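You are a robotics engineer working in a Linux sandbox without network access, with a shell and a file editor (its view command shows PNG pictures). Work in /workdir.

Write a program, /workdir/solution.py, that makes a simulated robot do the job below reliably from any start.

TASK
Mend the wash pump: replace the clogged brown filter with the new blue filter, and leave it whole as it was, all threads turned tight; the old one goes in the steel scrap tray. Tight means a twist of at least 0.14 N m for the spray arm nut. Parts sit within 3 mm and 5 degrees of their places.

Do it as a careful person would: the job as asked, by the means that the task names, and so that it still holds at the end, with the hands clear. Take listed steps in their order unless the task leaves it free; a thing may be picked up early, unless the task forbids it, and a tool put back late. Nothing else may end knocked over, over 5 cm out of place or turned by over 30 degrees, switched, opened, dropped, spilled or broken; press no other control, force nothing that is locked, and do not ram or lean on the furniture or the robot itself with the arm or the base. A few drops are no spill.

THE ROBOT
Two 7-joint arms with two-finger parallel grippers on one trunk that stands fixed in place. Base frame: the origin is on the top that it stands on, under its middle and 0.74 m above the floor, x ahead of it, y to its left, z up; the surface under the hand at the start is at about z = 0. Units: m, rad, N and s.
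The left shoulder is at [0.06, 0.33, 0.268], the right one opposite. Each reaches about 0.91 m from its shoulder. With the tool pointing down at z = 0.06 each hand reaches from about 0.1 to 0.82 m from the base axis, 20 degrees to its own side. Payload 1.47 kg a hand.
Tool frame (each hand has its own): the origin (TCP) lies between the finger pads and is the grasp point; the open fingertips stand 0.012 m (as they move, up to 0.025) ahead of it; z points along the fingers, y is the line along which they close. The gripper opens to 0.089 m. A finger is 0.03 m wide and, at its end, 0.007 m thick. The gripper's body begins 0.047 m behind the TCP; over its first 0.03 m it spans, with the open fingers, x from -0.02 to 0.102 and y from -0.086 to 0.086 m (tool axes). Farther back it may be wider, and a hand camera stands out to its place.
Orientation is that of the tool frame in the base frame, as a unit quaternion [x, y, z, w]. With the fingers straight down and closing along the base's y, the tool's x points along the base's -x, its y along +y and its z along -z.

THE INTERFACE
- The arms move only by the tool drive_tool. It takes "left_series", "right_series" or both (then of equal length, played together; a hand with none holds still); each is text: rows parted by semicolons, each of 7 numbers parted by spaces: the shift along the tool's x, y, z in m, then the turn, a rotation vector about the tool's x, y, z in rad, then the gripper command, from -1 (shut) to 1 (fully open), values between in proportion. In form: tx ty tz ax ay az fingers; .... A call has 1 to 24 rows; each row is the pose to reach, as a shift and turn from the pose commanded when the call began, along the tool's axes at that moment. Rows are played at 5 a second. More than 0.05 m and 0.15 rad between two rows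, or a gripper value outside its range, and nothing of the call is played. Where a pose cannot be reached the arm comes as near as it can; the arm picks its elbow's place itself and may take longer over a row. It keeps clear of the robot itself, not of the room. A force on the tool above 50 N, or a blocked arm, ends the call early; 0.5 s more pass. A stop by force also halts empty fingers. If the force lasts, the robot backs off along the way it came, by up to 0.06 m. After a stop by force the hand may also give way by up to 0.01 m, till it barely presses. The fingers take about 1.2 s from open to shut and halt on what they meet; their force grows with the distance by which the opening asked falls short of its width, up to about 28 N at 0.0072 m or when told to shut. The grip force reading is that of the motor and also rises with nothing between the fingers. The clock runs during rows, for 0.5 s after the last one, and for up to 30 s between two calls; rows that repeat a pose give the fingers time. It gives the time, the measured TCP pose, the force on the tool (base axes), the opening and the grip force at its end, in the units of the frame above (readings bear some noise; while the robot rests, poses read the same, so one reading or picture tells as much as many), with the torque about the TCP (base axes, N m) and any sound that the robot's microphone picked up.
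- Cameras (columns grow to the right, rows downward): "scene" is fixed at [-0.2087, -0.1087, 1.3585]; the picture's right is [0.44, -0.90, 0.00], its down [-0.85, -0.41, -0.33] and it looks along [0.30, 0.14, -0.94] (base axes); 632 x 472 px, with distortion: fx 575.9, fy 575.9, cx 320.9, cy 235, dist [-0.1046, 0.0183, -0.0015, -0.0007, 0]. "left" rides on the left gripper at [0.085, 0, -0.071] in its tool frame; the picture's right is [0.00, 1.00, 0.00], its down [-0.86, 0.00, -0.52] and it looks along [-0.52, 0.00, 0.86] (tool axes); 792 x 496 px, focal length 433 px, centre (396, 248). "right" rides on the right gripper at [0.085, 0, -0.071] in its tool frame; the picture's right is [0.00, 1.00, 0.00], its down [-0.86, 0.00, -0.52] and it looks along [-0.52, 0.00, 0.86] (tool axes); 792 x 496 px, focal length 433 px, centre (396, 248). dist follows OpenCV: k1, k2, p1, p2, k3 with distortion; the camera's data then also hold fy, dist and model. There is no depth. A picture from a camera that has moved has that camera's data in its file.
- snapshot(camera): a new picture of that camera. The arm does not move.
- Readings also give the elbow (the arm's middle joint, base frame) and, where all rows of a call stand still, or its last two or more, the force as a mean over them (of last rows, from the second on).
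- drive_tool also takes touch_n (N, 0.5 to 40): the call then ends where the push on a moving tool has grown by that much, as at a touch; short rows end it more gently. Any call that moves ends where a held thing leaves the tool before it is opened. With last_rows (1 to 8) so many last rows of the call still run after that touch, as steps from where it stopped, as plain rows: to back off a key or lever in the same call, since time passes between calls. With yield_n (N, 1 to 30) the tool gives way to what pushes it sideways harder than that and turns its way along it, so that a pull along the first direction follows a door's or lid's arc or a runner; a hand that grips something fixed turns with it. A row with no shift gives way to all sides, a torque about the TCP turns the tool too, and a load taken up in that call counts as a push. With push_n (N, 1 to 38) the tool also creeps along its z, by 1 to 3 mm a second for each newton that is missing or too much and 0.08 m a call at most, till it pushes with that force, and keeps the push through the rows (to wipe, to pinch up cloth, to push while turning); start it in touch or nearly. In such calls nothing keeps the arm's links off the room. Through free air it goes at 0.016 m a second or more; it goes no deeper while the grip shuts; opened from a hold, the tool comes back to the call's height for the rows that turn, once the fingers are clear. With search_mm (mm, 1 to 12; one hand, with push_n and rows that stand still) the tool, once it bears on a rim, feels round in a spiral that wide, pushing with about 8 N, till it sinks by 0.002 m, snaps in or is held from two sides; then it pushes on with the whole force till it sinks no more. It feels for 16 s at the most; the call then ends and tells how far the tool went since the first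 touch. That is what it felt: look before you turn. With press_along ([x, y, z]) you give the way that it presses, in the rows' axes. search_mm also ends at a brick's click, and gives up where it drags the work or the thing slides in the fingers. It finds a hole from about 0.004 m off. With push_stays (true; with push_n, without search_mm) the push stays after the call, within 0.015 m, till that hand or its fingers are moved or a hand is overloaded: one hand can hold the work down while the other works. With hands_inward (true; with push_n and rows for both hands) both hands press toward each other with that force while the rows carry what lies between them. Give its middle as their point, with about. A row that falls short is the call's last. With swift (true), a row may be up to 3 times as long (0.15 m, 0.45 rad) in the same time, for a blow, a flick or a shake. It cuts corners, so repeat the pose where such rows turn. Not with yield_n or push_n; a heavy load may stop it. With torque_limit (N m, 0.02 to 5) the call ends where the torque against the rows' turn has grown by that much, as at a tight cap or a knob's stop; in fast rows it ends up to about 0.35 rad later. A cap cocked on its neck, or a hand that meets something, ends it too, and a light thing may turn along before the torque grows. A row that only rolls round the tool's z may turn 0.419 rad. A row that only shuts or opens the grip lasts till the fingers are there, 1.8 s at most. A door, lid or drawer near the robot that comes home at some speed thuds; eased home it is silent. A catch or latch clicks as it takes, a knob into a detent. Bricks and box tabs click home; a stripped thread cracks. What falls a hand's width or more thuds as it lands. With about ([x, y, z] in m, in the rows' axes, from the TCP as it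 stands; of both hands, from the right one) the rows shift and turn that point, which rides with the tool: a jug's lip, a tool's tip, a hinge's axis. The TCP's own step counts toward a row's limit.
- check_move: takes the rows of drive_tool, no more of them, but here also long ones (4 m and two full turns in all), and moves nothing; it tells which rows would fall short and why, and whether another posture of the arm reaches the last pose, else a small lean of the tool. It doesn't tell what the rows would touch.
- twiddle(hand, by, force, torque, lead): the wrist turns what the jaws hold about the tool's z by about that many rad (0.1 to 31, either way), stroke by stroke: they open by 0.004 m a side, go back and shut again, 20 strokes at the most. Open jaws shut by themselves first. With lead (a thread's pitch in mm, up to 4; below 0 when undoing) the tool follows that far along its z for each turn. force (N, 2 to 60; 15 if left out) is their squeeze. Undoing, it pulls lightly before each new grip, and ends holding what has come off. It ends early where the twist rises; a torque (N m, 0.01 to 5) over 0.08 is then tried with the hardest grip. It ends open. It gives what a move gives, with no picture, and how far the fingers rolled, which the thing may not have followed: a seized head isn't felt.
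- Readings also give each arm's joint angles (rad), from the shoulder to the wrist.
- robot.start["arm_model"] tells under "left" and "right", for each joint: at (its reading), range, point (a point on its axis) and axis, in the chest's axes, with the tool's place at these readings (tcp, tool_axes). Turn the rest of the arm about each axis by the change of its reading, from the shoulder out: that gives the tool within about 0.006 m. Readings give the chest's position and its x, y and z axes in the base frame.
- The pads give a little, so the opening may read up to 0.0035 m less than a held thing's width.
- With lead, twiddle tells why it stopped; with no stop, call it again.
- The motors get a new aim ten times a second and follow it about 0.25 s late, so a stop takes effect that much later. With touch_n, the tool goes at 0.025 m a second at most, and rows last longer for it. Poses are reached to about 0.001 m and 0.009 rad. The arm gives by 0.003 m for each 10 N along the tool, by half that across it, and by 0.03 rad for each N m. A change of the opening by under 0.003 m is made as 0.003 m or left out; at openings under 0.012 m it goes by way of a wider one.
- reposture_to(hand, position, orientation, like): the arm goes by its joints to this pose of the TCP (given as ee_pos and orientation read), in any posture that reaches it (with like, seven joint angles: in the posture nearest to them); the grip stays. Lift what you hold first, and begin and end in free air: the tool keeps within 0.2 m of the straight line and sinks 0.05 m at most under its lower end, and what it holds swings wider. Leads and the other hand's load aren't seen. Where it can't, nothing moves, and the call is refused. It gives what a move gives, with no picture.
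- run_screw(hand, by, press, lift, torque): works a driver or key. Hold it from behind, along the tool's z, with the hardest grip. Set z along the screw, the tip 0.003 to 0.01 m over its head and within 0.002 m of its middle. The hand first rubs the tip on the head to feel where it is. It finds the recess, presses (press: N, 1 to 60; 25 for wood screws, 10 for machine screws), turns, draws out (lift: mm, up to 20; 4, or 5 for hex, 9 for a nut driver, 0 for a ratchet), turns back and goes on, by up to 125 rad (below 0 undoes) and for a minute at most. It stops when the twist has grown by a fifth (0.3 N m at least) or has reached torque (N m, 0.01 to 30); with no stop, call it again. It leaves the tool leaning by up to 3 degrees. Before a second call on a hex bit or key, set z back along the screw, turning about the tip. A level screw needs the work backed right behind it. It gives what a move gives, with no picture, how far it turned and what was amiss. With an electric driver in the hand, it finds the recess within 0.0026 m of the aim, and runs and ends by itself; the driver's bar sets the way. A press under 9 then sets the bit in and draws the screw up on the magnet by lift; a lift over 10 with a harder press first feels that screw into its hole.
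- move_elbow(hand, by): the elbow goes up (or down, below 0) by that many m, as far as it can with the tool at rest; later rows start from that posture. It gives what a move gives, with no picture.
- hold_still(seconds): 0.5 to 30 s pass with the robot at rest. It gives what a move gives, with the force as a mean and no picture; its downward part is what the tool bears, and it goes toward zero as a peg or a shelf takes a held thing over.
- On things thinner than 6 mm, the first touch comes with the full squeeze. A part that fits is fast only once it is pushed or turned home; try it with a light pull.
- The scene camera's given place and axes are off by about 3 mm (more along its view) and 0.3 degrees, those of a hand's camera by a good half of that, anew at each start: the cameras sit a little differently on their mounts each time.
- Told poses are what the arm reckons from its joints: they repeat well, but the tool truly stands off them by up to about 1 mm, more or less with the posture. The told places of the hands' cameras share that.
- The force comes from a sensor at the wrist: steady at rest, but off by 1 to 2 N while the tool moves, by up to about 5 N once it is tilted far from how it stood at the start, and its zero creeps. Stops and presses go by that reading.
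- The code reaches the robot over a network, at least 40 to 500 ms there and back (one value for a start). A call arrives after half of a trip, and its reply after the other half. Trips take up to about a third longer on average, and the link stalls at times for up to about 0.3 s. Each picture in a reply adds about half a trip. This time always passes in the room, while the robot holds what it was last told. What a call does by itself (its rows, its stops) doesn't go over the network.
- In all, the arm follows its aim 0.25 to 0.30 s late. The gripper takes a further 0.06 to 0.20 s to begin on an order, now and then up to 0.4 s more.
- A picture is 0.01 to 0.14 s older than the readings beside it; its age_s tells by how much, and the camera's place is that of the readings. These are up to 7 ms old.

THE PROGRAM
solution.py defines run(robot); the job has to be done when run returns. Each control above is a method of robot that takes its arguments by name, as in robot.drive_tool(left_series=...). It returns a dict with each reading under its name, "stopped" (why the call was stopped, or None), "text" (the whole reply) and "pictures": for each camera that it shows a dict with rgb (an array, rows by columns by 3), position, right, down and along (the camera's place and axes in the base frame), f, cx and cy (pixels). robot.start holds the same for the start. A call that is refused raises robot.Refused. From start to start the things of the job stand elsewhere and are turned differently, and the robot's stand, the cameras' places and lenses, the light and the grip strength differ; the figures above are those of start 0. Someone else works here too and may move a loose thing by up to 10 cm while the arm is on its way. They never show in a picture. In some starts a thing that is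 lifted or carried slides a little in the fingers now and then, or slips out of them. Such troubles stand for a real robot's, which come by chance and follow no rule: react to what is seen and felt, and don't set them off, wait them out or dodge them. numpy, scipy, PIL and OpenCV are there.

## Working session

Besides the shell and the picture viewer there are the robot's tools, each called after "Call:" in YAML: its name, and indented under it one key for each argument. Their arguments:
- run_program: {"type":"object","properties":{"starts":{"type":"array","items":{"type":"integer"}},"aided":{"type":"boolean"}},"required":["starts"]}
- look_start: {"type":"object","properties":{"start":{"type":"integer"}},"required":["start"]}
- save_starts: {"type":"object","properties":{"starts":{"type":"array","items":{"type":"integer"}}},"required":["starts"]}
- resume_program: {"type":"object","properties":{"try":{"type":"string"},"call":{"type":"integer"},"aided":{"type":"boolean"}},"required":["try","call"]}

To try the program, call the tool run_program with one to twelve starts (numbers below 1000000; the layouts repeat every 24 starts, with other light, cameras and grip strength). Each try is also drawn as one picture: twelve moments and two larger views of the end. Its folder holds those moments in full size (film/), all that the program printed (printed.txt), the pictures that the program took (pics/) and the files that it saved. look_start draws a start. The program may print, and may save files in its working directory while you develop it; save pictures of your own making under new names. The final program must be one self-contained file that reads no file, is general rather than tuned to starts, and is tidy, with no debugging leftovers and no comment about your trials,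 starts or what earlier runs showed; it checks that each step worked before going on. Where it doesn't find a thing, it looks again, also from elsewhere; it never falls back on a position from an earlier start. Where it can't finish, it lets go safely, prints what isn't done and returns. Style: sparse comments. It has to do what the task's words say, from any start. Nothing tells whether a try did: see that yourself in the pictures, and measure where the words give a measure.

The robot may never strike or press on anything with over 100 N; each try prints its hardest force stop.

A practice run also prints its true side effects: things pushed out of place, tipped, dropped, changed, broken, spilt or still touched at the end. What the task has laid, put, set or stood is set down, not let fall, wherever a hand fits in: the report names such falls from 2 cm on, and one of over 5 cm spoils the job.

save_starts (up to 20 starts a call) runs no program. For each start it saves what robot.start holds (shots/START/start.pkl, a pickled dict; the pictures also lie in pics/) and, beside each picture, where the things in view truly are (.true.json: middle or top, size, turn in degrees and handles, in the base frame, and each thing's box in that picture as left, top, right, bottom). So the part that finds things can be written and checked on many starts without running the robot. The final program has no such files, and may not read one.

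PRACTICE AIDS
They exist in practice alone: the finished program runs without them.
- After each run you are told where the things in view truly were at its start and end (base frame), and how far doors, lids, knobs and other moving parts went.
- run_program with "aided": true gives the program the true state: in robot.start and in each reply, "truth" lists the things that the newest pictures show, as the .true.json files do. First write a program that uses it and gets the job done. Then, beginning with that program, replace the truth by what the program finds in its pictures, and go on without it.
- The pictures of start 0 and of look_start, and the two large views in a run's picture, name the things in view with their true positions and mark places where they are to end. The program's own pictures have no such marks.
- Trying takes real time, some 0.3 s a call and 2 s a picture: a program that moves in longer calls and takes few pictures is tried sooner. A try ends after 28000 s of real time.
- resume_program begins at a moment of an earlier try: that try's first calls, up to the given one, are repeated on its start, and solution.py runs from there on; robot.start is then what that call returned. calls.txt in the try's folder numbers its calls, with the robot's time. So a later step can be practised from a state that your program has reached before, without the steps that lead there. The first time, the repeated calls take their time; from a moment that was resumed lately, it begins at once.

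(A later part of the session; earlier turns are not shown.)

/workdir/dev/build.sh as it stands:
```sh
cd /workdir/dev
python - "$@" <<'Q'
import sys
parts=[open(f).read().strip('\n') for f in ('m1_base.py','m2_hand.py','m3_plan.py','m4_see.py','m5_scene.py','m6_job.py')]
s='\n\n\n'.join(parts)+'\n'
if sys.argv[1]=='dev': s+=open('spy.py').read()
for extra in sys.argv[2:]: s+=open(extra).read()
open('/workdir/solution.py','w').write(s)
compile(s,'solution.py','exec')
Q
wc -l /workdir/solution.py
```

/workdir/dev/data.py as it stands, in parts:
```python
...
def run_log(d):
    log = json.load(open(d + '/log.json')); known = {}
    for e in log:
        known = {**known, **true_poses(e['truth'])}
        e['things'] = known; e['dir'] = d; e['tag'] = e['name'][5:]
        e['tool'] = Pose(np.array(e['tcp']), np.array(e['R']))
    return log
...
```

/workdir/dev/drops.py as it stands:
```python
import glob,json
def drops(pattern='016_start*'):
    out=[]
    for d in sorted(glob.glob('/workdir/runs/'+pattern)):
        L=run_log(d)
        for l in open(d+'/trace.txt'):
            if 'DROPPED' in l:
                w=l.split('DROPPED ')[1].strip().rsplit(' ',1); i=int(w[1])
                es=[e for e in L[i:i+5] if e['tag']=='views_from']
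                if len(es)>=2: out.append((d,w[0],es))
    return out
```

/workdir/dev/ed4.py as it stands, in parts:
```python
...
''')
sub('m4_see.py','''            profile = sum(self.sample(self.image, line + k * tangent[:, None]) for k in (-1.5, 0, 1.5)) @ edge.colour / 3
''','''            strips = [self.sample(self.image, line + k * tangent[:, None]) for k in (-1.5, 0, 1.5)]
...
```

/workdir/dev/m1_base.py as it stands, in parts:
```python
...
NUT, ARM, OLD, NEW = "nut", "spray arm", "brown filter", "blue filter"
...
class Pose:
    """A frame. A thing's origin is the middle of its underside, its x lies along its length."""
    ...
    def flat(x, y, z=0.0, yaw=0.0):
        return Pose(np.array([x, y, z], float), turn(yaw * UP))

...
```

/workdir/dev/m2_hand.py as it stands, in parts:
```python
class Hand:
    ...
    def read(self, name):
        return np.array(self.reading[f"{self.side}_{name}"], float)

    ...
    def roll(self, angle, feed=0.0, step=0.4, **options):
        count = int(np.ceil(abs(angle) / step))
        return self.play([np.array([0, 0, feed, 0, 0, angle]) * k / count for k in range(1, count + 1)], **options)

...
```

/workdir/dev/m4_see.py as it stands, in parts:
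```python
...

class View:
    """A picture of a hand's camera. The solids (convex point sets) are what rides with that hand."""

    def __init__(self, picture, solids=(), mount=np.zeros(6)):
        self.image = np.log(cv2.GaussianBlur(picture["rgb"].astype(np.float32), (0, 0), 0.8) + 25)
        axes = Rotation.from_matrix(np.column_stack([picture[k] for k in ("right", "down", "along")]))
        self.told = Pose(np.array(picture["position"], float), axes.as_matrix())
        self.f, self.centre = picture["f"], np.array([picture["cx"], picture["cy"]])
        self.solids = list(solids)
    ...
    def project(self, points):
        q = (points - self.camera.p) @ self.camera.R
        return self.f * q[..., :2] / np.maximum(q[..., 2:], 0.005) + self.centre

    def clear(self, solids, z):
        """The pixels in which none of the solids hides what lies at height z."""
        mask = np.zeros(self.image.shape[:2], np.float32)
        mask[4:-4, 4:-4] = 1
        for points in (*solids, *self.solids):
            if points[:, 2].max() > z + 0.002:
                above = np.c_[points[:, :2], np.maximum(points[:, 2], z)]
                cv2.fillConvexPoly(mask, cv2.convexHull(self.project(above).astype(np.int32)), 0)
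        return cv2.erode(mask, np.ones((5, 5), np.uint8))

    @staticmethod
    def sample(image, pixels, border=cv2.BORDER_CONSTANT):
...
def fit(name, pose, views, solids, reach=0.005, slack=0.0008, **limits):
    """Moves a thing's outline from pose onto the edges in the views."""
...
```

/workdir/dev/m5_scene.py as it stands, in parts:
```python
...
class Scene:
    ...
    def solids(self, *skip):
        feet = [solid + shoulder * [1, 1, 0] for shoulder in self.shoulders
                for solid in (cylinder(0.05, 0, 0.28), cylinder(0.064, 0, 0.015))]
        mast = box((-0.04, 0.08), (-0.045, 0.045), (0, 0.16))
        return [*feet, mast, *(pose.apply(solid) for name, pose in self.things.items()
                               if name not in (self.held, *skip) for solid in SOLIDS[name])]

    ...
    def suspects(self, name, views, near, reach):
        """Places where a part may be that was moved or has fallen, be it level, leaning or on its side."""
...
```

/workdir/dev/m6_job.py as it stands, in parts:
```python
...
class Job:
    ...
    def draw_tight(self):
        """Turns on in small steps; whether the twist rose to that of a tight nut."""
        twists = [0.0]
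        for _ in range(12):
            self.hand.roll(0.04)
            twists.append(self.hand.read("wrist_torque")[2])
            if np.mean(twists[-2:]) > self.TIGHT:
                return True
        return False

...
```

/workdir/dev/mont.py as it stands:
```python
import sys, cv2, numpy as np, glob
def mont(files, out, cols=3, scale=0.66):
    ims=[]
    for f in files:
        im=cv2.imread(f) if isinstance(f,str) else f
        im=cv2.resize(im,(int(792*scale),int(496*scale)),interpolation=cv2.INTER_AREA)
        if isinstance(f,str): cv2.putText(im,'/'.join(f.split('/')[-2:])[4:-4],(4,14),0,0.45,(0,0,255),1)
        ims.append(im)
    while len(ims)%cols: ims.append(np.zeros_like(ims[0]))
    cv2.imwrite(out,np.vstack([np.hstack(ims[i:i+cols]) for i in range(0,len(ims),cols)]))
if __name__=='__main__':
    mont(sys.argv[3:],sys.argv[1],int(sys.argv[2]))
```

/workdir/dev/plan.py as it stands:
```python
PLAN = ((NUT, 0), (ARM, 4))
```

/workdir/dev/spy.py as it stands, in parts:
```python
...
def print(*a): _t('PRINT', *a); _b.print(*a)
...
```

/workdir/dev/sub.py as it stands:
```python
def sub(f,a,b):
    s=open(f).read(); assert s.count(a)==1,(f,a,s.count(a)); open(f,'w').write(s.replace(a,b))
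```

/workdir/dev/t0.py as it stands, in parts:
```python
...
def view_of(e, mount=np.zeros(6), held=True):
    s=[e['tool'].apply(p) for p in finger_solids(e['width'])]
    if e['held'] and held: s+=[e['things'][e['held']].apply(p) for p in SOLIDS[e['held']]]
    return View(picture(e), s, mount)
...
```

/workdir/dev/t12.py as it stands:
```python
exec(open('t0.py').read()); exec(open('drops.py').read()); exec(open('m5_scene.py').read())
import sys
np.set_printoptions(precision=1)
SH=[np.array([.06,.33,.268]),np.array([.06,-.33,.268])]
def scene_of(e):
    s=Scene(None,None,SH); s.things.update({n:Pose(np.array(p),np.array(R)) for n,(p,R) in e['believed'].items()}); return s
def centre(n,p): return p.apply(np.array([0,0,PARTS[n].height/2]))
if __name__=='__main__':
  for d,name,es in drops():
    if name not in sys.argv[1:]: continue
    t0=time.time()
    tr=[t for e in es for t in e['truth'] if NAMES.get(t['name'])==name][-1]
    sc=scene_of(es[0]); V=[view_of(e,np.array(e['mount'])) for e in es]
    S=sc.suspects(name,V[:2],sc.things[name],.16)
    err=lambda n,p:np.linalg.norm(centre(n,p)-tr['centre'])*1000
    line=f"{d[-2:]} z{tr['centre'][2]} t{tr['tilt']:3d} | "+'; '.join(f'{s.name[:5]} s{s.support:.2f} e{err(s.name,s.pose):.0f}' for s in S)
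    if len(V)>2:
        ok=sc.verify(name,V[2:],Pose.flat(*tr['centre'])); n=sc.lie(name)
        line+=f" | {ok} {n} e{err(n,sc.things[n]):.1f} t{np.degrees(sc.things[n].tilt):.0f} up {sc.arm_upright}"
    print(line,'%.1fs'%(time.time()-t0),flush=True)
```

```bash
cd /workdir && for s in 42 41 31; do echo == $s; grep -E "turn |tight|lower nut|grip nut|PRINT" runs/022_start$s/trace.txt | cut -c1-170; done; grep -h tight runs/022_start*/trace.txt | grep -v PRINT
```

```text
== 42
  38   60.6 turn -2.1 0.1006 [ 0.2 -0.2  0.1] [-0.05 -0.09 -0.04] 
  47   73.3 turn -4.2 0.1018 [0.3 0.5 0.5] [-0.05 -0.06 -0.03] 
  56   85.8 turn -4.2 0.1029 [4.  3.3 1.8] [-0.05  0.   -0.03] 
  65   98.7 turn -4.19 0.1041 [ 0.2 -0.3  0.6] [-0.01  0.01 -0.01] 
  72  109.3 turn -4.19 0.1053 [4.4 5.1 2.7] [ 0.14 -0.14 -0.03] 
  80  121.0 turn -4.2 0.1064 [3.3 2.3 2. ] [-0.01  0.   -0.02] 
  89  133.2 turn -4.21 0.1076 [2.9 2.5 2.1] [ 0.   -0.03 -0.03] 
  98  145.8 turn -4.21 0.1088 [-0.3  0.2  0.9] [-0.03  0.05  0.01] 
 107  158.8 turn -4.21 0.11 [-0.7  0.8  0.9] [-0.04 -0.02 -0.02] 
 114  169.6 turn -4.19 0.1111 [2.2 3.2 2.5] [ 0.01 -0.01 -0.01] 
 123  182.7 turn -4.2 0.1123 [0.  0.3 0.1] [-0.04  0.   -0.01] 
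 127  186.5     grip nut [-0.8 -0.  27.2] [0.1693 0.149  0.127 ] err [-0.7 -1.   0. ] yaw -0.0 tilt 0.2/1
 131  196.1     grip nut [-0.8  0.  28.3] [ 0.2402 -0.0002  0.0238] err [ 0.2  0.8 -1.2] yaw -0.0 tilt 0.1/0
 133  199.5 lower nut -1.4 [-0.1  0.4  1. ]
 243  344.4     grip nut [-0.3  0.  26.6] [ 0.2394 -0.0015  0.0291] err [ 0.4  0.5 -0.9] yaw -0.0 tilt 0.0/0
 246  348.1     grip nut [-0.3  0.  24.4] [0.1692 0.1502 0.1283] err [0.2 0.2 1.3] yaw -0.0 tilt 0.2/0
 251  353.5 lower nut 1.4 [ 0.3 -0.1  0.5]
 252  355.4 turn 2.09 0.1094 [ 5.5 -0.5 -1.7] [ 0.18 -0.15  0.03] 
 260  367.2 turn 4.2 0.1082 [3.  2.8 0.5] [ 0.11 -0.1   0.03] 
 268  379.5 turn 4.19 0.1071 [11.7  3.9  0.1] [ 0.15 -0.15  0.03] 
 274  389.4 turn 4.19 0.1059 [5.5 5.  0.9] [ 0.12 -0.19  0.02] 
 282  401.1 turn 4.2 0.1047 [10.2  3.7  0. ] [ 0.18 -0.15  0.03] 
 290  412.6 turn 4.2 0.1036 [ 7.6  1.8 -0.1] [ 0.26 -0.22  0.03] 
 297  423.4 turn 4.2 0.1024 [8.5 1.1 0.1] [ 0.22 -0.19  0.03] 
 303  433.5 turn 4.2 0.1012 [ 9.   2.2 -0.1] [ 0.03 -0.24  0.01] 
 310  444.4 turn 4.2 0.1001 [ 7.1  2.5 -0.4] [ 0.17 -0.15  0.04] 
 317  454.3 turn 4.2 0.1 [ 1.5 -0.2 -0.1] [-0.01  0.   -0.16] stopped in row 7 (left hand): the torque grew by the amount asked; the
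 324  460.3 tight True [ 0.07 -0.08  0.35]
 335  475.6 PRINT The pump has its new filter, the nut is tight and the old filter is in the tray.
== 41
  42   63.4 turn -2.1 0.1006 [ 0.6 -0.7  0.2] [ 0.08 -0.02 -0.01] 
  51   75.5 turn -4.2 0.1018 [0.1 6.6 3.5] [ 0.05 -0.08 -0.04] 
  58   86.7 turn -4.2 0.1029 [1.9 3.1 1.4] [ 0.07  0.02 -0.04] 
  65   98.2 turn -4.2 0.1041 [2.2 3.1 1.3] [ 0.02  0.02 -0.03] 
  74  110.3 turn -4.2 0.1053 [4.  4.2 2.6] [ 0.12 -0.12  0.  ] 
  81  121.5 turn -4.2 0.1064 [1.7 2.5 2.2] [ 0.05  0.01 -0.04] 
  89  132.8 turn -4.2 0.1076 [0.3 0.2 0.7] [-0.04 -0.13  0.02] 
  98  144.9 turn -4.2 0.1088 [ 3.6  4.8 -0.2] [ 0.2  -0.06 -0.03] 
 107  157.5 turn -4.19 0.11 [2.  2.6 2.6] [ 0.23 -0.03 -0.04] 
 115  168.8 turn -4.2 0.1111 [ 0.1 -0.4 -0.2] [ 0.06  0.01 -0.01] 
 119  172.7     grip nut [ 0.3 -0.  23.9] [0.1698 0.1511 0.1297] err [0.8 1.1 1.7] yaw 0.0 tilt 0.1/0
 122  178.2     grip nut [ 0.3 -0.  24. ] [0.3405 0.0294 0.0256] err [0.5 0.4 1.6] yaw 0.0 tilt 0.3/0
 124  181.1 lower nut 2.0 [ 0.3 -0.3  0.1]
 230  309.4     grip nut [ 0.6  0.  25.7] [0.3392 0.0305 0.0306] err [0.2 0.5 0.6] yaw 0.0 tilt 0.1/0
 233  312.9     grip nut [ 0.6  0.  25.5] [0.1697 0.1499 0.1273] err [-0.3 -0.1  1.3] yaw 0.0 tilt 0.2/0
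 238  318.1 lower nut 1.0 [ 0.3 -0.3  0.5]
 239  320.0 turn 2.1 0.1094 [ 5.4  2.8 -0.4] [-0.04  0.16  0.02] 
 247  331.5 turn 4.2 0.1082 [3.3 3.8 0.4] [-0.38 -0.2   0.01] 
 255  342.8 turn 4.2 0.1071 [4.5 2.6 0.2] [-0.02  0.    0.01] 
 263  354.4 turn 4.2 0.1059 [7.7 7.3 2.4] [-0.06 -0.16  0.02] 
 270  365.5 turn 4.2 0.1047 [4.2 5.4 1.1] [ 0.22 -0.16  0.01] 
 277  375.9 turn 4.2 0.1036 [10.1  4.6 -0.2] [-0.09 -0.14 -0.01] 
 283  385.7 turn 4.2 0.1024 [4.  1.9 0.6] [ 0.14 -0.06  0.02] 
 291  397.8 turn 4.2 0.1012 [8.8 4.2 0. ] [ 0.11 -0.27 -0.01] 
 297  408.1 turn 4.2 0.1 [10.2  2.4 -0.3] [ 0.34 -0.07  0.02] 
 303  416.9 turn 4.2 0.1 [ 1.7 -1.7 -0.4] [ 0.1   0.02 -0.16] stopped in row 7 (left hand): the torque grew by the amount asked; the
 311  423.5 tight True [ 0.06 -0.02  0.77]
 322  438.7 PRINT The pump has its new filter, the nut is tight and the old filter is in the tray.
== 31
  38   59.8 turn -2.1 0.1006 [ 1.7 -2.9  0.2] [-0.19 -0.18 -0.01] 
  45   70.4 turn -4.2 0.1018 [0.1 0.  1. ] [ 0.01  0.08 -0.01] 
  54   82.7 turn -4.2 0.1029 [4.3 2.6 1.5] [-0.01  0.07 -0.02] 
  61   93.9 turn -4.2 0.1041 [3.8 2.2 0.9] [ 0.01  0.04 -0.02] 
  68  104.5 turn -4.2 0.1053 [-1.7  4.5  2.1] [ 0.   -0.02 -0.02] 
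  77  116.9 turn -4.2 0.1065 [-3.4 -1.4  1. ] [ 0.02 -0.02 -0.02] 
  86  129.3 turn -4.2 0.1076 [-1.5  4.5  2.3] [ 0.05 -0.02 -0.03] 
  93  140.5 turn -4.2 0.1088 [ 0.5 -0.6  0.8] [0.1  0.06 0.  ] 
 102  152.8 turn -4.2 0.11 [-1.6  2.7 -0.3] [ 0.07 -0.03 -0.01] 
 111  165.2 turn -4.2 0.1111 [2.4 3.6 0.2] [ 0.11 -0.05  0.01] 
 115  168.9     grip nut [ 0.3  0.  23.5] [0.1698 0.1496 0.1302] err [0.8 0.6 3.2] yaw 0.0 tilt 0.1/0
 118  174.4     grip nut [ 0.3  0.  23.6] [0.3203 0.2208 0.0257] err [ 0.3 -0.2  2.7] yaw 0.0 tilt 0.3/0
 120  177.4 lower nut 2.4 [0.1 0.  0.4]
 197  292.1 PRINT hole search
 223  328.5 PRINT found again spray arm [0.4186 0.3071 0.    ] err [-0.4  0.1  0. ] yaw -0.3 tilt 0.0/0 up
 258  380.0     grip nut [-0.2  0.  25.4] [0.3187 0.2188 0.0302] err [-0.3  0.8  0.2] yaw 0.0 tilt 0.0/0
 261  383.2     grip nut [-0.2  0.  24.8] [0.1691 0.1501 0.1275] err [0.1 0.1 1.5] yaw 0.0 tilt 0.1/0
 266  388.7 lower nut 1.2 [ 0.4 -0.1  0.7]
 267  390.5 turn 2.1 0.1094 [ 4.3 -1.3 -0.6] [ 0.08 -0.02  0.03] 
 275  402.3 turn 4.2 0.1082 [7.  4.  0.5] [ 0.07 -0.18  0.04] 
 283  414.0 turn 4.19 0.1071 [6.5 3.7 2.4] [ 0.07 -0.16  0.04] 
 291  426.1 turn 4.2 0.1059 [6.8 4.7 0.5] [ 0.11 -0.16  0.05] 
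 299  438.5 turn 4.19 0.1047 [ 4.9  6.9 -0.4] [-0.14 -0.17  0.04] 
 306  450.3 turn 4.2 0.1036 [5.5 5.1 1. ] [-0.07 -0.22  0.01] 
 313  461.1 turn 4.2 0.1024 [9.  7.3 0.4] [ 0.   -0.25  0.03] 
 320  472.0 turn 4.2 0.1012 [ 7.8  1.8 -0.1] [ 0.15 -0.19  0.03] 
 326  482.4 turn 4.2 0.1 [4.6 8.1 1.5] [-0.11 -0.13  0.04] 
 334  493.1 turn 4.2 0.1 [ 3.  -1.2 -0.1] [-0.07 -0.05 -0.1 ] stopped in row 7 (left hand): the torque grew by the amount asked; the
 342  500.0 tight True [0.07 0.   0.26]
 353  515.1 PRINT The pump has its new filter, the nut is tight and the old filter is in the tray.
 314  439.4 tight True [-0.03  0.04  0.25]
 342  500.0 tight True [0.07 0.   0.26]
 320  525.9 tight True [-0.01 -0.07  0.59]
 314  530.7 tight True [-0.02 -0.01  0.27]
 311  428.9 tight True [-0.14 -0.03  0.52]
 310  426.3 tight True [ 0.03 -0.01  0.25]
 311  423.5 tight True [ 0.06 -0.02  0.77]
 324  460.3 tight True [ 0.07 -0.08  0.35]
```

```bash
cd /workdir && for s in 41 32 38 42 29; do echo == $s; grep -B1 -E "draw_tight" runs/022_start$s/calls2.txt | sed -E 's/.*(t=[0-9.]+).* ([-0-9.]+)\] (F=[^]]*\]) (T=[^]]*\]) (w=[0-9.]+)/\1 j7=\2 \3 \4 \5/' | cut -c1-130; done
```

```text
== 41
t=416.9 j7=0.059 F=[1.7, -1.7, -0.4] T=[0.1, 0.02, -0.16] w=0.0372  stopped in row 7 (left hand): the torque grew by the amount as
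t=417.7 j7=0.04 F=[3.3, -1.9, -0.2] T=[0.05, 0.03, 0.17] w=0.0372   []
t=418.5 j7=0.007 F=[3.7, -1.8, -0.3] T=[0.08, 0.03, 0.19] w=0.0372   []
t=419.4 j7=-0.024 F=[4.0, -1.5, -0.4] T=[0.08, -0.02, 0.21] w=0.0372   []
t=420.2 j7=-0.058 F=[3.8, -1.8, -0.2] T=[0.08, 0.01, 0.23] w=0.0372   []
t=421.0 j7=-0.091 F=[3.2, -2.2, -0.2] T=[0.09, 0.01, 0.24] w=0.0372   []
t=421.9 j7=-0.126 F=[3.6, -1.8, -0.3] T=[0.08, 0.01, 0.24] w=0.0372   []
t=422.7 j7=-0.159 F=[4.2, -1.5, -0.2] T=[0.09, 0.0, 0.24] w=0.0372   []
t=423.5 j7=-0.178 F=[3.1, -0.9, -0.3] T=[0.06, -0.02, 0.77] w=0.0372   []
== 32
t=518.3 j7=0.115 F=[-0.1, 0.1, 0.4] T=[-0.1, -0.1, -0.17] w=0.0372  stopped in row 7 (left hand): the torque grew by the amount as
t=519.4 j7=0.096 F=[-0.9, -0.4, 0.2] T=[-0.01, -0.12, 0.16] w=0.0372   []
t=520.5 j7=0.061 F=[-0.8, -0.5, -0.2] T=[0.01, -0.07, 0.2] w=0.0372   []
t=521.5 j7=0.033 F=[-0.6, 0.0, -0.1] T=[-0.01, -0.1, 0.21] w=0.0372   []
t=522.6 j7=0.0 F=[-0.6, -0.1, -0.4] T=[0.01, -0.1, 0.21] w=0.0372   []
t=523.7 j7=-0.037 F=[-0.9, -0.5, -0.3] T=[0.01, -0.08, 0.18] w=0.0372   []
t=524.8 j7=-0.068 F=[-0.9, 0.0, 0.0] T=[-0.03, -0.06, 0.21] w=0.0372   []
t=525.9 j7=-0.094 F=[-0.9, -0.4, -0.2] T=[-0.01, -0.07, 0.59] w=0.0372   []
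== 38
t=422.3 j7=-0.009 F=[0.4, 0.1, 0.5] T=[-0.17, 0.03, -0.18] w=0.0376  stopped in row 7 (left hand): the torque grew by the amount a
t=423.1 j7=-0.028 F=[0.0, -0.1, 0.5] T=[-0.07, -0.02, 0.16] w=0.0376   []
t=423.9 j7=-0.063 F=[0.2, 0.5, 0.4] T=[-0.11, 0.03, 0.2] w=0.0376   []
t=424.8 j7=-0.101 F=[-0.1, 0.2, 0.1] T=[-0.09, 0.03, 0.21] w=0.0376   []
t=425.6 j7=-0.134 F=[0.0, 0.4, 0.4] T=[-0.06, 0.03, 0.2] w=0.0376   []
t=426.4 j7=-0.168 F=[0.2, 0.7, 0.3] T=[-0.12, 0.02, 0.23] w=0.0376   []
t=427.2 j7=-0.194 F=[-0.3, 0.5, 0.6] T=[-0.1, -0.01, 0.23] w=0.0376   []
t=428.0 j7=-0.23 F=[-0.4, 0.2, 0.4] T=[-0.09, 0.01, 0.25] w=0.0376   []
t=428.9 j7=-0.258 F=[0.1, -0.7, 0.2] T=[-0.14, -0.03, 0.52] w=0.0372   []
== 42
t=454.3 j7=0.082 F=[1.5, -0.2, -0.1] T=[-0.01, 0.0, -0.16] w=0.0376  stopped in row 7 (left hand): the torque grew by the amount a
t=455.1 j7=0.056 F=[-0.1, -0.4, 0.2] T=[0.01, 0.01, 0.21] w=0.0376   []
t=456.0 j7=0.024 F=[0.6, 0.4, -0.1] T=[-0.14, 0.2, 0.21] w=0.0376   []
t=456.9 j7=-0.01 F=[0.5, 0.5, 0.0] T=[-0.07, 0.11, 0.21] w=0.0376   []
t=457.7 j7=-0.047 F=[-0.1, -0.1, 0.0] T=[0.05, -0.01, 0.22] w=0.0376   []
t=458.6 j7=-0.077 F=[0.1, -0.1, -0.2] T=[-0.08, 0.14, 0.21] w=0.0376   []
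t=459.4 j7=-0.112 F=[0.0, 0.1, 0.1] T=[0.02, 0.0, 0.24] w=0.0376   []
t=460.3 j7=-0.138 F=[-0.1, -0.1, -0.2] T=[0.07, -0.08, 0.35] w=0.0376   []
== 29
t=431.6 j7=0.101 F=[2.2, -2.2, 0.5] T=[-0.14, 0.0, -0.11] w=0.0377  stopped in row 7 (left hand): the torque grew by the amount as
t=432.5 j7=0.073 F=[1.3, -2.0, 0.5] T=[-0.14, -0.03, 0.12] w=0.0377   []
t=433.3 j7=0.04 F=[1.0, -3.0, 0.3] T=[-0.02, 0.02, 0.15] w=0.0377   []
t=434.2 j7=0.005 F=[0.4, -3.3, 0.5] T=[-0.02, -0.01, 0.17] w=0.0377   []
t=435.1 j7=-0.028 F=[0.5, -2.8, 0.4] T=[-0.05, -0.09, 0.19] w=0.0377   []
t=435.9 j7=-0.059 F=[1.0, -2.1, 0.4] T=[-0.13, -0.02, 0.22] w=0.0372   []
t=436.8 j7=-0.091 F=[-0.3, -0.4, 0.4] T=[0.0, -0.09, 0.21] w=0.0372   []
t=437.7 j7=-0.127 F=[-0.2, -0.4, 0.7] T=[-0.03, 0.01, 0.23] w=0.0372   []
t=438.5 j7=-0.159 F=[-0.2, 0.3, 0.7] T=[-0.04, 0.0, 0.25] w=0.0372   []
t=439.4 j7=-0.194 F=[0.0, 0.1, 0.3] T=[-0.03, 0.04, 0.25] w=0.0372   []
```

```bash
cd /workdir/dev && python - <<'E'
from sub import sub
sub('m6_job.py',"""        for _ in range(12):
            self.hand.roll(0.04)""","""        for _ in range(25):
            self.hand.roll(0.02)""")
E
echo "PLAN = ((NUT, 0), (ARM, 0), (OLD, 2), (NEW, 3))" > plan.py; bash build.sh dev drop2.py plan.py
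```

```text
1543 /workdir/solution.py
```

Call:
run_program:
  starts: [43,44,45,47,58,59]
  aided: true

```text
start 43: the program ran to its end; ended at 614 s after 378 calls; force stops 0; side effects: none; picture: runs/023_start43/film.png
truly, at the start (base frame, m): blue filter middle [0.205, 0.473, 0.015], turned -125.0 degrees; white spray arm middle [0.17, 0.15, 0.087], turned -90.0 degrees; spray arm nut middle [0.17, 0.15, 0.11], turned -90.0 degrees; clogged brown filter middle [0.17, 0.15, 0.061], turned -90.0 degrees; pump scrap top [0.2, -0.16, 0.004], turned -90.0 degrees; leaflet middle [0.534, 0.094, 0.133], turned -87.0 degrees; wash pump middle [0.17, 0.141, 0.057], turned -90.0 degrees; steel scrap tray middle [0.2, -0.16, 0.011], turned -90.0 degrees
truly, at the end (base frame, m): blue filter middle [0.339, 0.06, 0.015], turned 119.0 degrees; white spray arm middle [0.36, 0.41, 0.011], turned 30.0 degrees; spray arm nut middle [0.331, 0.159, 0.01], turned -49.0 degrees; clogged brown filter middle [0.201, -0.161, 0.019], turned -119.0 degrees; pump scrap top [0.2, -0.16, 0.004], turned -90.0 degrees; leaflet middle [0.534, 0.094, 0.133], turned -87.0 degrees; wash pump middle [0.17, 0.142, 0.057], turned -90.0 degrees; steel scrap tray middle [0.2, -0.16, 0.011], turned -90.0 degrees
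Trying again: the brown filter slipped out of the fingers.
found again brown filter [ 0.2285 -0.0037  0.032 ] err [ 0.9  1.1 -1.1] yaw -0.0 tilt 30.4/31 up
Trying again: the brown filter slipped out of the fingers.
found again brown filter [ 0.2331 -0.0034  0.0313] err [ 1.4  0.5 -0.7] yaw -0.0 tilt 30.1/30 up
found again blue filter [0.1978 0.5407 0.    ] err [0.8 0.7 0. ] yaw -0.0 tilt 0.0/0 up
Trying again: the blue filter slipped out of the fingers.
found again blue filter [0.2334 0.1971 0.0526] err [0.4 1.1 0.6] yaw 0.0 tilt 0.0/0 up
Trying again: the blue filter slipped out of the fingers.
found again blue filter [0.2344 0.1985 0.0527] err [0.4 0.5 0.7] yaw 0.0 tilt 0.0/0 up
Trying again: the blue filter slipped out of the fingers.
found again blue filter [0.2358 0.2002 0.0527] err [0.8 0.2 0.7] yaw 0.0 tilt 0.0/0 up

start 44: the program ran to its end; ended at 568 s after 365 calls; force stops 0; side effects: none; picture: runs/023_start44/film.png
truly, at the start (base frame, m): blue filter middle [0.163, 0.484, 0.015], turned 123.0 degrees; white spray arm middle [0.17, 0.15, 0.087], turned -90.0 degrees; spray arm nut middle [0.17, 0.15, 0.11], turned -90.0 degrees; clogged brown filter middle [0.17, 0.15, 0.061], turned -90.0 degrees; pump scrap top [0.2, -0.16, 0.004], turned -90.0 degrees; leaflet middle [0.447, 0.041, 0.133], turned -93.0 degrees; wash pump middle [0.17, 0.141, 0.057], turned -90.0 degrees; steel scrap tray middle [0.2, -0.16, 0.011], turned -90.0 degrees
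truly, at the end (base frame, m): blue filter middle [0.301, 0.509, 0.015], turned 105.0 degrees; white spray arm middle [0.352, 0.391, 0.011], turned 7.0 degrees; spray arm nut middle [0.24, 0.001, 0.01], turned -77.0 degrees; clogged brown filter middle [0.2, -0.161, 0.019], turned -107.0 degrees; pump scrap top [0.2, -0.16, 0.004], turned -90.0 degrees; steel scrap tray middle [0.2, -0.16, 0.011], turned -90.0 degrees
Trying again: the brown filter slipped out of the fingers.
found again brown filter [ 0.2048 -0.0625  0.0215] err [-1.2  0.5  1.5] yaw -0.0 tilt 0.0/2 up
Trying again: the brown filter slipped out of the fingers.
found again brown filter [ 0.2049 -0.0629  0.0216] err [-1.1  0.1  1.6] yaw -0.0 tilt 0.0/2 up
Trying again: the blue filter slipped out of the fingers.
found again blue filter [0.2557 0.303  0.0352] err [-1.2  0.5 -0.5] yaw -0.0 tilt 17.3/17 up
Trying again: the blue filter slipped out of the fingers.
found again blue filter [0.2536 0.3013 0.0276] err [-1.4  0.7  0.1] yaw -0.0 tilt 25.3/26 up
Trying again: the blue filter slipped out of the fingers.
found again blue filter [0.2466 0.308  0.0261] err [-1.4  1.1 -0.1] yaw -0.0 tilt 24.0/24 up

start 45: the program ran to its end; ended at 576 s after 364 calls; force stops 0; side effects: none; picture: runs/023_start45/film.png
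truly, at the start (base frame, m): blue filter middle [0.294, 0.394, 0.015], turned 69.0 degrees; white spray arm middle [0.17, 0.15, 0.087], turned -90.0 degrees; spray arm nut middle [0.17, 0.15, 0.11], turned -90.0 degrees; clogged brown filter middle [0.17, 0.15, 0.061], turned -90.0 degrees; pump scrap top [0.2, -0.16, 0.004], turned -90.0 degrees; leaflet middle [0.52, 0.093, 0.133], turned -86.0 degrees; wash pump middle [0.17, 0.141, 0.057], turned -90.0 degrees; steel scrap tray middle [0.2, -0.16, 0.011], turned -90.0 degrees
truly, at the end (base frame, m): blue filter middle [0.42, 0.429, 0.015], turned 35.0 degrees; white spray arm middle [0.32, -0.013, 0.011], turned -74.0 degrees; spray arm nut middle [0.31, 0.15, 0.01], turned -19.0 degrees; clogged brown filter middle [0.2, -0.161, 0.019], turned -114.0 degrees; pump scrap top [0.2, -0.16, 0.004], turned -90.0 degrees; leaflet middle [0.52, 0.093, 0.133], turned -86.0 degrees; steel scrap tray middle [0.2, -0.16, 0.011], turned -90.0 degrees
Trying again: the brown filter slipped out of the fingers.
found again brown filter [0.1972 0.0666 0.0523] err [0.2 1.6 0.3] yaw -0.0 tilt 0.0/0 up
Trying again: the brown filter slipped out of the fingers.
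found again brown filter [0.198  0.0668 0.052 ] err [0.  1.8 0. ] yaw -0.0 tilt 0.0/0 up
Trying again: the blue filter slipped out of the fingers.
found again blue filter [0.331  0.2352 0.    ] err [-0.   1.2  0. ] yaw -0.0 tilt 0.0/0 up
Trying again: the blue filter slipped out of the fingers.
found again blue filter [0.3575 0.1194 0.0128] err [-0.   1.   0.5] yaw 0.0 tilt 10.8/11 up
Trying again: the blue filter slipped out of the fingers.
found again blue filter [0.327  0.1141 0.0181] err [ 0.   1.3 -0.5] yaw 0.0 tilt 15.8/16 up

start 47: the program ran to its end; ended at 2166 s after 981 calls; force stops 0; side effects: none; picture: runs/023_start47/film.png
truly, at the start (base frame, m): blue filter middle [0.295, 0.428, 0.015], turned -53.0 degrees; white spray arm middle [0.17, 0.15, 0.087], turned -90.0 degrees; spray arm nut middle [0.17, 0.15, 0.11], turned -90.0 degrees; clogged brown filter middle [0.17, 0.15, 0.061], turned -90.0 degrees; leaflet middle [0.523, 0.196, 0.133], turned -96.0 degrees; wash pump middle [0.17, 0.141, 0.057], turned -90.0 degrees; steel scrap tray middle [0.2, -0.16, 0.011], turned -90.0 degrees
truly, at the end (base frame, m): blue filter middle [0.316, 0.241, 0.04], turned -100.0 degrees; white spray arm middle [0.32, -0.002, 0.011], turned -75.0 degrees; spray arm nut middle [0.31, 0.16, 0.01], turned -29.0 degrees; clogged brown filter middle [0.201, -0.161, 0.019], turned -98.0 degrees; pump scrap top [0.2, -0.16, 0.004], turned -90.0 degrees; leaflet middle [0.523, 0.196, 0.133], turned -96.0 degrees; wash pump middle [0.17, 0.142, 0.057], turned -90.0 degrees; steel scrap tray middle [0.2, -0.16, 0.011], turned -90.0 degrees
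err [ 0.6  1.2 -0.8] yaw -0.0 tilt 24.2/24 up
found again blue filter [0.3104 0.2421 0.0257] err [ 0.6  1.2 -0.6] yaw -0.0 tilt 24.2/24 up
found again blue filter [0.3103 0.2421 0.0254] err [ 0.5  1.2 -0.9] yaw 0.0 tilt 24.2/24 up
found again blue filter [0.3103 0.2422 0.0254] err [ 0.5  1.2 -0.9] yaw -0.0 tilt 24.2/24 up
found again blue filter [0.3103 0.2422 0.0258] err [ 0.5  1.2 -0.6] yaw -0.0 tilt 24.3/24 up
Trying again: the blue filter can't be got at.
found again blue filter [0.3104 0.2421 0.0257] err [ 0.6  1.1 -0.6] yaw -0.0 tilt 24.3/24 up
found again blue filter [0.3104 0.2421 0.0257] err [ 0.6  1.2 -0.6] yaw -0.0 tilt 24.3/24 up
found again blue filter [0.3105 0.2422 0.0255] err [ 0.6  1.3 -0.8] yaw 0.0 tilt 24.2/24 up
found again blue filter [0.3104 0.2421 0.0256] err [ 0.5  1.2 -0.7] yaw 0.0 tilt 24.2/24 up
found again blue filter [0.3104 0.2422 0.0255] err [ 0.5  1.2 -0.8] yaw -0.0 tilt 24.2/24 up
Trying again: the blue filter can't be got at.
found again blue filter [0.3103 0.2422 0.0256] err [ 0.5  1.2 -0.7] yaw -0.0 tilt 24.3/24 up
found again blue filter [0.3103 0.2421 0.0255] err [ 0.5  1.2 -0.8] yaw -0.0 tilt 24.2/24 up
found again blue filter [0.3104 0.242  0.0256] err [ 0.6  1.  -0.8] yaw 0.0 tilt 24.2/24 up
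found again blue filter [0.3103 0.242  0.0257] err [ 0.4  1.  -0.7] yaw -0.0 tilt 24.2/24 up
found again blue filter [0.3103 0.242  0.0258] err [ 0.5  1.  -0.5] yaw 0.0 tilt 24.3/24 up
Trying again: the blue filter can't be got at.
found again blue filter [0.3104 0.242  0.0259] err [ 0.5  1.  -0.5] yaw -0.0 tilt 24.3/24 up
found again blue filter [0.3103 0.2422 0.0256] err [ 0.5  1.2 -0.8] yaw 0.0 tilt 24.2/24 up
found again blue filter [0.3105 0.2421 0.0257] err [ 0.7  1.1 -0.6] yaw -0.0 tilt 24.2/24 up
found again blue filter [0.3103 0.2421 0.0257] err [ 0.5  1.1 -0.7] yaw -0.0 tilt 24.3/24 up
found again blue filter [0.3104 0.2421 0.0259] err [ 0.6  1.1 -0.4] yaw -0.0 tilt 24.3/24 up
Trying again: the blue filter can't be got at.
found again blue filter [0.3104 0.242  0.0258] err [ 0.6  1.  -0.5] yaw -0.0 tilt 24.3/24 up
found again blue filter [0.3104 0.2421 0.0258] err [ 0.5  1.1 -0.6] yaw -0.0 tilt 24.2/24 up
found again blue filter [0.3104 0.2421 0.0258] err [ 0.6  1.2 -0.5] yaw -0.0 tilt 24.3/24 up
found again blue filter [0.3105 0.2421 0.0257] err [ 0.6  1.1 -0.7] yaw -0.0 tilt 24.2/24 up
found again blue filter [0.3103 0.2421 0.0257] err [ 0.5  1.1 -0.6] yaw -0.0 tilt 24.2/24 up
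STOPPED the blue filter can't be got at

start 58: the program ran to its end; ended at 610 s after 361 calls; force stops 0; side effects: none; picture: runs/023_start58/film.png
truly, at the start (base frame, m): blue filter middle [0.072, 0.5, 0.015], turned 124.0 degrees; white spray arm middle [0.17, 0.15, 0.087], turned -90.0 degrees; spray arm nut middle [0.17, 0.15, 0.11], turned -90.0 degrees; clogged brown filter middle [0.17, 0.15, 0.061], turned -90.0 degrees; pump scrap top [0.2, -0.16, 0.004], turned -90.0 degrees; leaflet middle [0.49, 0.133, 0.133], turned -94.0 degrees; wash pump middle [0.17, 0.141, 0.057], turned -90.0 degrees; steel scrap tray middle [0.2, -0.16, 0.011], turned -90.0 degrees
truly, at the end (base frame, m): blue filter middle [0.272, 0.539, 0.015], turned 88.0 degrees; white spray arm middle [0.332, 0.419, 0.011], turned 15.0 degrees; spray arm nut middle [0.28, -0.001, 0.01], turned -80.0 degrees; clogged brown filter middle [0.199, -0.16, 0.019], turned -103.0 degrees; pump scrap top [0.2, -0.16, 0.004], turned -90.0 degrees; steel scrap tray middle [0.2, -0.16, 0.011], turned -90.0 degrees
Trying again: the brown filter slipped out of the fingers.
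found again brown filter [0.1897 0.0696 0.0521] err [-0.3  1.6  0.1] yaw -0.0 tilt 0.0/0 up
Trying again: the brown filter slipped out of the fingers.
found again brown filter [ 0.2047 -0.0643  0.0207] err [ 0.7  1.7 -1.3] yaw -0.0 tilt 0.0/0 up
Trying again: the blue filter slipped out of the fingers.
found again blue filter [0.237  0.229  0.0525] err [-0.   1.   0.5] yaw -0.0 tilt 0.0/0 up
Trying again: the blue filter slipped out of the fingers.
found again blue filter [0.2376 0.2291 0.0522] err [-0.4  1.1  0.2] yaw -0.0 tilt 0.0/0 up
Trying again: the blue filter slipped out of the fingers.
found again blue filter [0.2373 0.2296 0.0524] err [0.3 1.6 0.4] yaw -0.0 tilt 0.0/0 up

start 59: the program ran to its end; ended at 595 s after 365 calls; force stops 0; side effects: none; picture: runs/023_start59/film.png
truly, at the start (base frame, m): blue filter middle [0.271, 0.491, 0.015], turned 14.0 degrees; white spray arm middle [0.17, 0.15, 0.087], turned -90.0 degrees; spray arm nut middle [0.17, 0.15, 0.11], turned -90.0 degrees; clogged brown filter middle [0.17, 0.15, 0.061], turned -90.0 degrees; pump scrap top [0.2, -0.16, 0.004], turned -90.0 degrees; leaflet middle [0.492, 0.066, 0.133], turned -80.0 degrees; wash pump middle [0.17, 0.141, 0.057], turned -90.0 degrees; steel scrap tray middle [0.2, -0.16, 0.011], turned -90.0 degrees
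truly, at the end (base frame, m): blue filter middle [0.191, 0.6, 0.015], turned 48.0 degrees; white spray arm middle [0.402, 0.4, 0.011], turned 15.0 degrees; spray arm nut middle [0.299, 0.03, 0.01], turned -65.0 degrees; clogged brown filter middle [0.2, -0.161, 0.019], turned -109.0 degrees; pump scrap top [0.2, -0.16, 0.004], turned -90.0 degrees; steel scrap tray middle [0.2, -0.16, 0.011], turned -90.0 degrees
Trying again: the brown filter slipped out of the fingers.
found again brown filter [ 0.2055 -0.012   0.0415] err [-0.2  0.1 -0.2] yaw -0.0 tilt 17.8/18 up
Trying again: the brown filter slipped out of the fingers.
found again brown filter [ 0.2062 -0.0764  0.0193] err [-0.7 -1.4 -1.2] yaw -0.0 tilt 15.2/14 up
Trying again: the blue filter slipped out of the fingers.
found again blue filter [0.233  0.1913 0.0524] err [-1.  -0.7  0.4] yaw 0.0 tilt 0.0/0 up
Trying again: the blue filter slipped out of the fingers.
found again blue filter [0.2405 0.1987 0.0521] err [-0.5 -0.3  0.1] yaw 0.0 tilt 0.0/0 up
Trying again: the blue filter slipped out of the fingers.
found again blue filter [0.2394 0.1981 0.0525] err [-0.6 -0.9  0.5] yaw 0.0 tilt 0.0/0 up
```

```bash
cd /workdir && n=$(grep -n "slipped" runs/023_start47/trace.txt | tail -1 | cut -d: -f1); sed -n "$n,+52p" runs/023_start47/trace.txt | cut -c1-190
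```

```text
 249  458.4 PRINT Trying again: the blue filter slipped out of the fingers.
 254  465.5 look d057_find_again-views_from
 257  470.6 look d058_find_again-views_from
 257  470.6 suspects 9s 
          blue filter 0.98 2.0 [0.3108 0.2421 0.0257] err [ 0.9  1.1 -0.6] yaw -0.0 tilt 24.0/24
 260  482.1 look d059_find_again-locate-examine-views_from
 263  487.6 look d060_find_again-locate-examine-views_from
 266  493.0 look d061_find_again-locate-examine-views_from
 266  493.0 suspects 19s 
          blue filter 0.99 3.0 [0.3104 0.2422 0.0257] err [ 0.6  1.2 -0.6] yaw -0.0 tilt 24.2/24
 266  493.0 PRINT found again blue filter [0.3104 0.2422 0.0256] err [ 0.6  1.2 -0.7] yaw -0.0 tilt 24.3/24 up
 266  493.0 grasp blue filter [0.    0.    0.033] tilt 0.00 0.056
 269  509.3 look d062_fetch-take-approach-still_there
 269  509.3     yes blue filter sup 0.91 seen 1.00 doubt 0.12 [0.3098 0.2423 0.0256] err [-0.1  1.3 -0.7] yaw -0.0 tilt 24.3/24
 273  513.6 look d063_fetch-take-approach-still_there
 273  513.6     yes blue filter sup 0.90 seen 0.79 doubt 0.12 [0.3095 0.2425 0.0256] err [-0.3  1.6 -0.7] yaw -0.0 tilt 24.3/24
 278  520.6 look d064_fetch-take-approach-still_there
 278  520.6     NO  blue filter sup 0.00 seen 0.00 doubt 1.41 [0.3095 0.2425 0.0256] err [-0.3  1.6 -0.7] yaw -0.0 tilt 24.3/24
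 282  527.7 look d065_fetch-take-approach-still_there-find_again-views_from
 285  532.7 look d066_fetch-take-approach-still_there-find_again-views_from
 285  532.7 suspects 10s 
          blue filter 0.98 2.0 [0.3105 0.2422 0.0252] err [ 0.6  1.2 -1.1] yaw -0.0 tilt 24.0/24
 288  544.9 look d067_fetch-take-approach-still_there-find_again-locate-examine-views_from
 291  550.4 look d068_fetch-take-approach-still_there-find_again-locate-examine-views_from
 294  555.8 look d069_fetch-take-approach-still_there-find_again-locate-examine-views_from
 294  555.8 suspects 21s 
          blue filter 0.98 3.0 [0.3103 0.2422 0.0255] err [ 0.4  1.2 -0.8] yaw -0.0 tilt 24.1/24
 294  555.8 PRINT found again blue filter [0.3103 0.2422 0.0255] err [ 0.5  1.2 -0.9] yaw -0.0 tilt 24.2/24 up
 294  555.8 grasp blue filter [0.    0.    0.033] tilt 0.00 0.056
 297  572.8 look d070_fetch-take-approach-still_there
 297  572.8     yes blue filter sup 0.89 seen 1.00 doubt 0.12 [0.3097 0.2424 0.0255] err [-0.2  1.4 -0.9] yaw -0.0 tilt 24.2/24
 302  578.6 look d071_fetch-take-approach-still_there
 302  578.6     yes blue filter sup 0.82 seen 0.46 doubt 0.26 [0.3081 0.2433 0.0255] err [-1.7  2.3 -0.8] yaw -0.0 tilt 24.2/24
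 306  584.4 look d072_fetch-take-approach-still_there
 306  584.4     NO  blue filter sup 0.00 seen 0.00 doubt 1.41 [0.3081 0.2433 0.0255] err [-1.7  2.3 -0.8] yaw -0.0 tilt 24.2/24
 310  591.4 look d073_fetch-take-approach-still_there-find_again-views_from
 313  596.2 look d074_fetch-take-approach-still_there-find_again-views_from
 313  596.2 suspects 8s 
          blue filter 0.98 2.0 [0.3106 0.2422 0.0254] err [ 0.7  1.2 -0.9] yaw -0.0 tilt 24.0/24
 316  608.3 look d075_fetch-take-approach-still_there-find_again-locate-examine-views_from
 319  613.6 look d076_fetch-take-approach-still_there-find_again-locate-examine-views_from
 322  619.0 look d077_fetch-take-approach-still_there-find_again-locate-examine-views_from
 322  619.0 suspects 11s 
          blue filter 0.99 3.0 [0.3103 0.2422 0.0257] err [ 0.5  1.2 -0.6] yaw -0.0 tilt 24.1/24
 322  619.0 PRINT found again blue filter [0.3104 0.2422 0.0256] err [ 0.5  1.2 -0.7] yaw -0.0 tilt 24.2/24 up
 322  619.0 grasp blue filter [0.    0.    0.033] tilt 0.00 0.056
 325  634.8 look d078_fetch-take-approach-still_there
 325  634.8     yes blue filter sup 0.95 seen 1.00 doubt 0.12 [0.3097 0.2423 0.0256] err [-0.1  1.3 -0.7] yaw -0.0 tilt 24.2/24
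 328  637.9 look d079_fetch-take-approach-still_there
 328  637.9     yes blue filter sup 0.88 seen 0.90 doubt 0.11 [0.3095 0.2428 0.0256] err [-0.4  1.8 -0.7] yaw -0.0 tilt 24.2/24
 333  644.8 look d080_fetch-take-approach-still_there
 333  644.8     NO  blue filter sup 0.00 seen 0.00 doubt 1.41 [0.3095 0.2428 0.0256] err [-0.4  1.8 -0.7] yaw -0.0 tilt 24.2/24
 337  651.9 look d081_fetch-take-approach-still_there-find_again-views_from
```

```bash
cd /workdir/dev && python mont.py /tmp/m.png 3 ../runs/023_start47/d062*.jpg ../runs/023_start47/d063*.jpg ../runs/023_start47/d064*.jpg; cat > t18.py <<'E'
exec(open('t12.py').read().split("if __name__")[0])
L=run_log('/workdir/runs/023_start47'); e=L[64]
sc=scene_of(e); v=view_of(e,np.array(e['mount']))
for i,s in enumerate(sc.solids(NEW)):
    print(i, v.clear([s],0.05).mean().round(2), ((s-v.camera.p)@v.camera.R)[:,2].min().round(3))
print(v.camera.p, list(sc.things))
E
python t18.py
```

```text
0 0.89 0.135
1 0.89 0.294
2 0.89 -0.116
3 0.89 0.043
4 0.89 0.094
5 0.0 -0.272
6 0.89 0.093
7 0.89 0.023
8 0.89 -0.03
9 0.89 0.092
10 0.89 0.133
11 0.89 0.017
12 0.89 0.036
[0.4 0.2 0.1] ['leaflet', 'nut', 'spray arm', 'pump', 'tray', 'brown filter', 'blue filter']
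```

View /tmp/m.png

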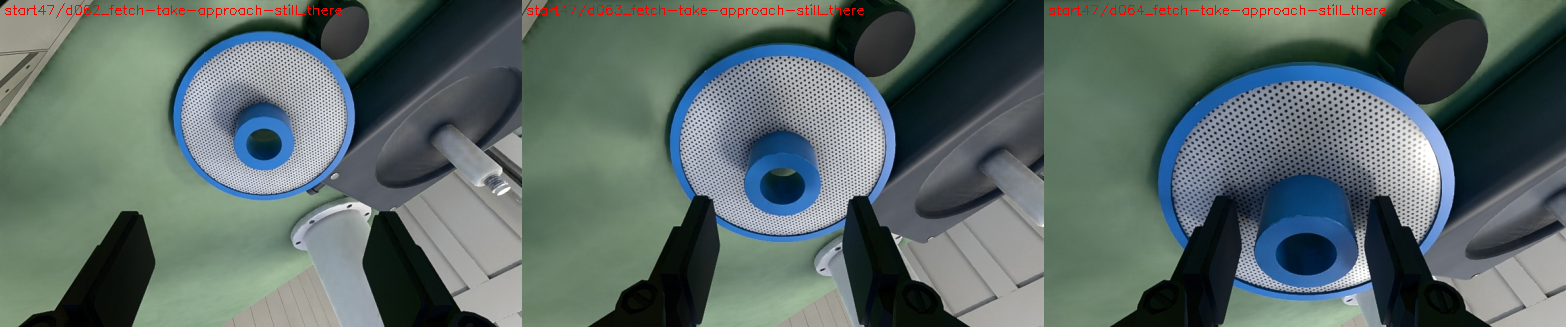

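```bash
cd /workdir/dev && python - <<'E'
from sub import sub
sub('m4_see.py',"""            if points[:, 2].max() > z + 0.002:
                above = np.c_[points[:, :2], np.maximum(points[:, 2], z)]
                cv2.fillConvexPoly(mask, cv2.convexHull(self.project(above).astype(np.int32)), 0)
""","""            if points[:, 2].max() > z + 0.002:
                above = cut(points, points[:, 2] - z)
                ahead = cut(above, (above - self.camera.p) @ self.camera.R[:, 2] - 0.01)
                if len(ahead):
                    cv2.fillConvexPoly(mask, cv2.convexHull(self.project(ahead).astype(np.int32)), 0)
""")
sub('m4_see.py',"""class View:""","""def cut(solid, depth):
    \"\"\"The part of a convex solid on one side of a plane, given its points' depths on that side.\"\"\"
    kept = depth > 0
    share = depth[kept, None] / (depth[kept, None] - depth[~kept])
    crossings = solid[kept, None] + share[..., None] * (solid[~kept] - solid[kept, None])
    return np.vstack([solid[kept], crossings.reshape(-1, 3)])


class View:""")
E
python t18.py; cat > t19.py <<'E'
exec(open('t12.py').read().split("if __name__")[0])
L=run_log('/workdir/runs/023_start47')
for i in (62,63,64,71,72):
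    e=L[i]; sc=scene_of(e); v=view_of(e,np.array(e['mount'])); t0=time.time()
    s=fit(NEW,sc.things[NEW],[v],sc.solids(NEW)); print(i,round(s.support,2),round(s.seen,2),round(time.time()-t0,3))
t0=time.time(); e=L[59]; sc=scene_of(e); V=[view_of(e,np.array(e['mount'])) for e in L[59:62]]
print([(s.support,s.seen) for s in sc.suspects(NEW,V,Pose.flat(.31,.24),.03)],time.time()-t0)
E
python t19.py
```

```text
0 0.88 0.135
1 0.88 0.294
2 0.88 -0.116
3 0.88 0.043
4 0.88 0.094
5 0.88 -0.272
6 0.88 0.093
7 0.88 0.023
8 0.88 -0.03
9 0.88 0.092
10 0.88 0.133
11 0.88 0.017
12 0.88 0.036
[0.4 0.2 0.1] ['leaflet', 'nut', 'spray arm', 'pump', 'tray', 'brown filter', 'blue filter']
62 0.89 1.0 0.03
63 0.89 0.9 0.035
64 0.71 0.89 0.032
71 0.88 0.89 0.031
72 0.6 0.89 0.033
[(np.float64(0.9873417721518988), 3.0)] 14.570435285568237
```

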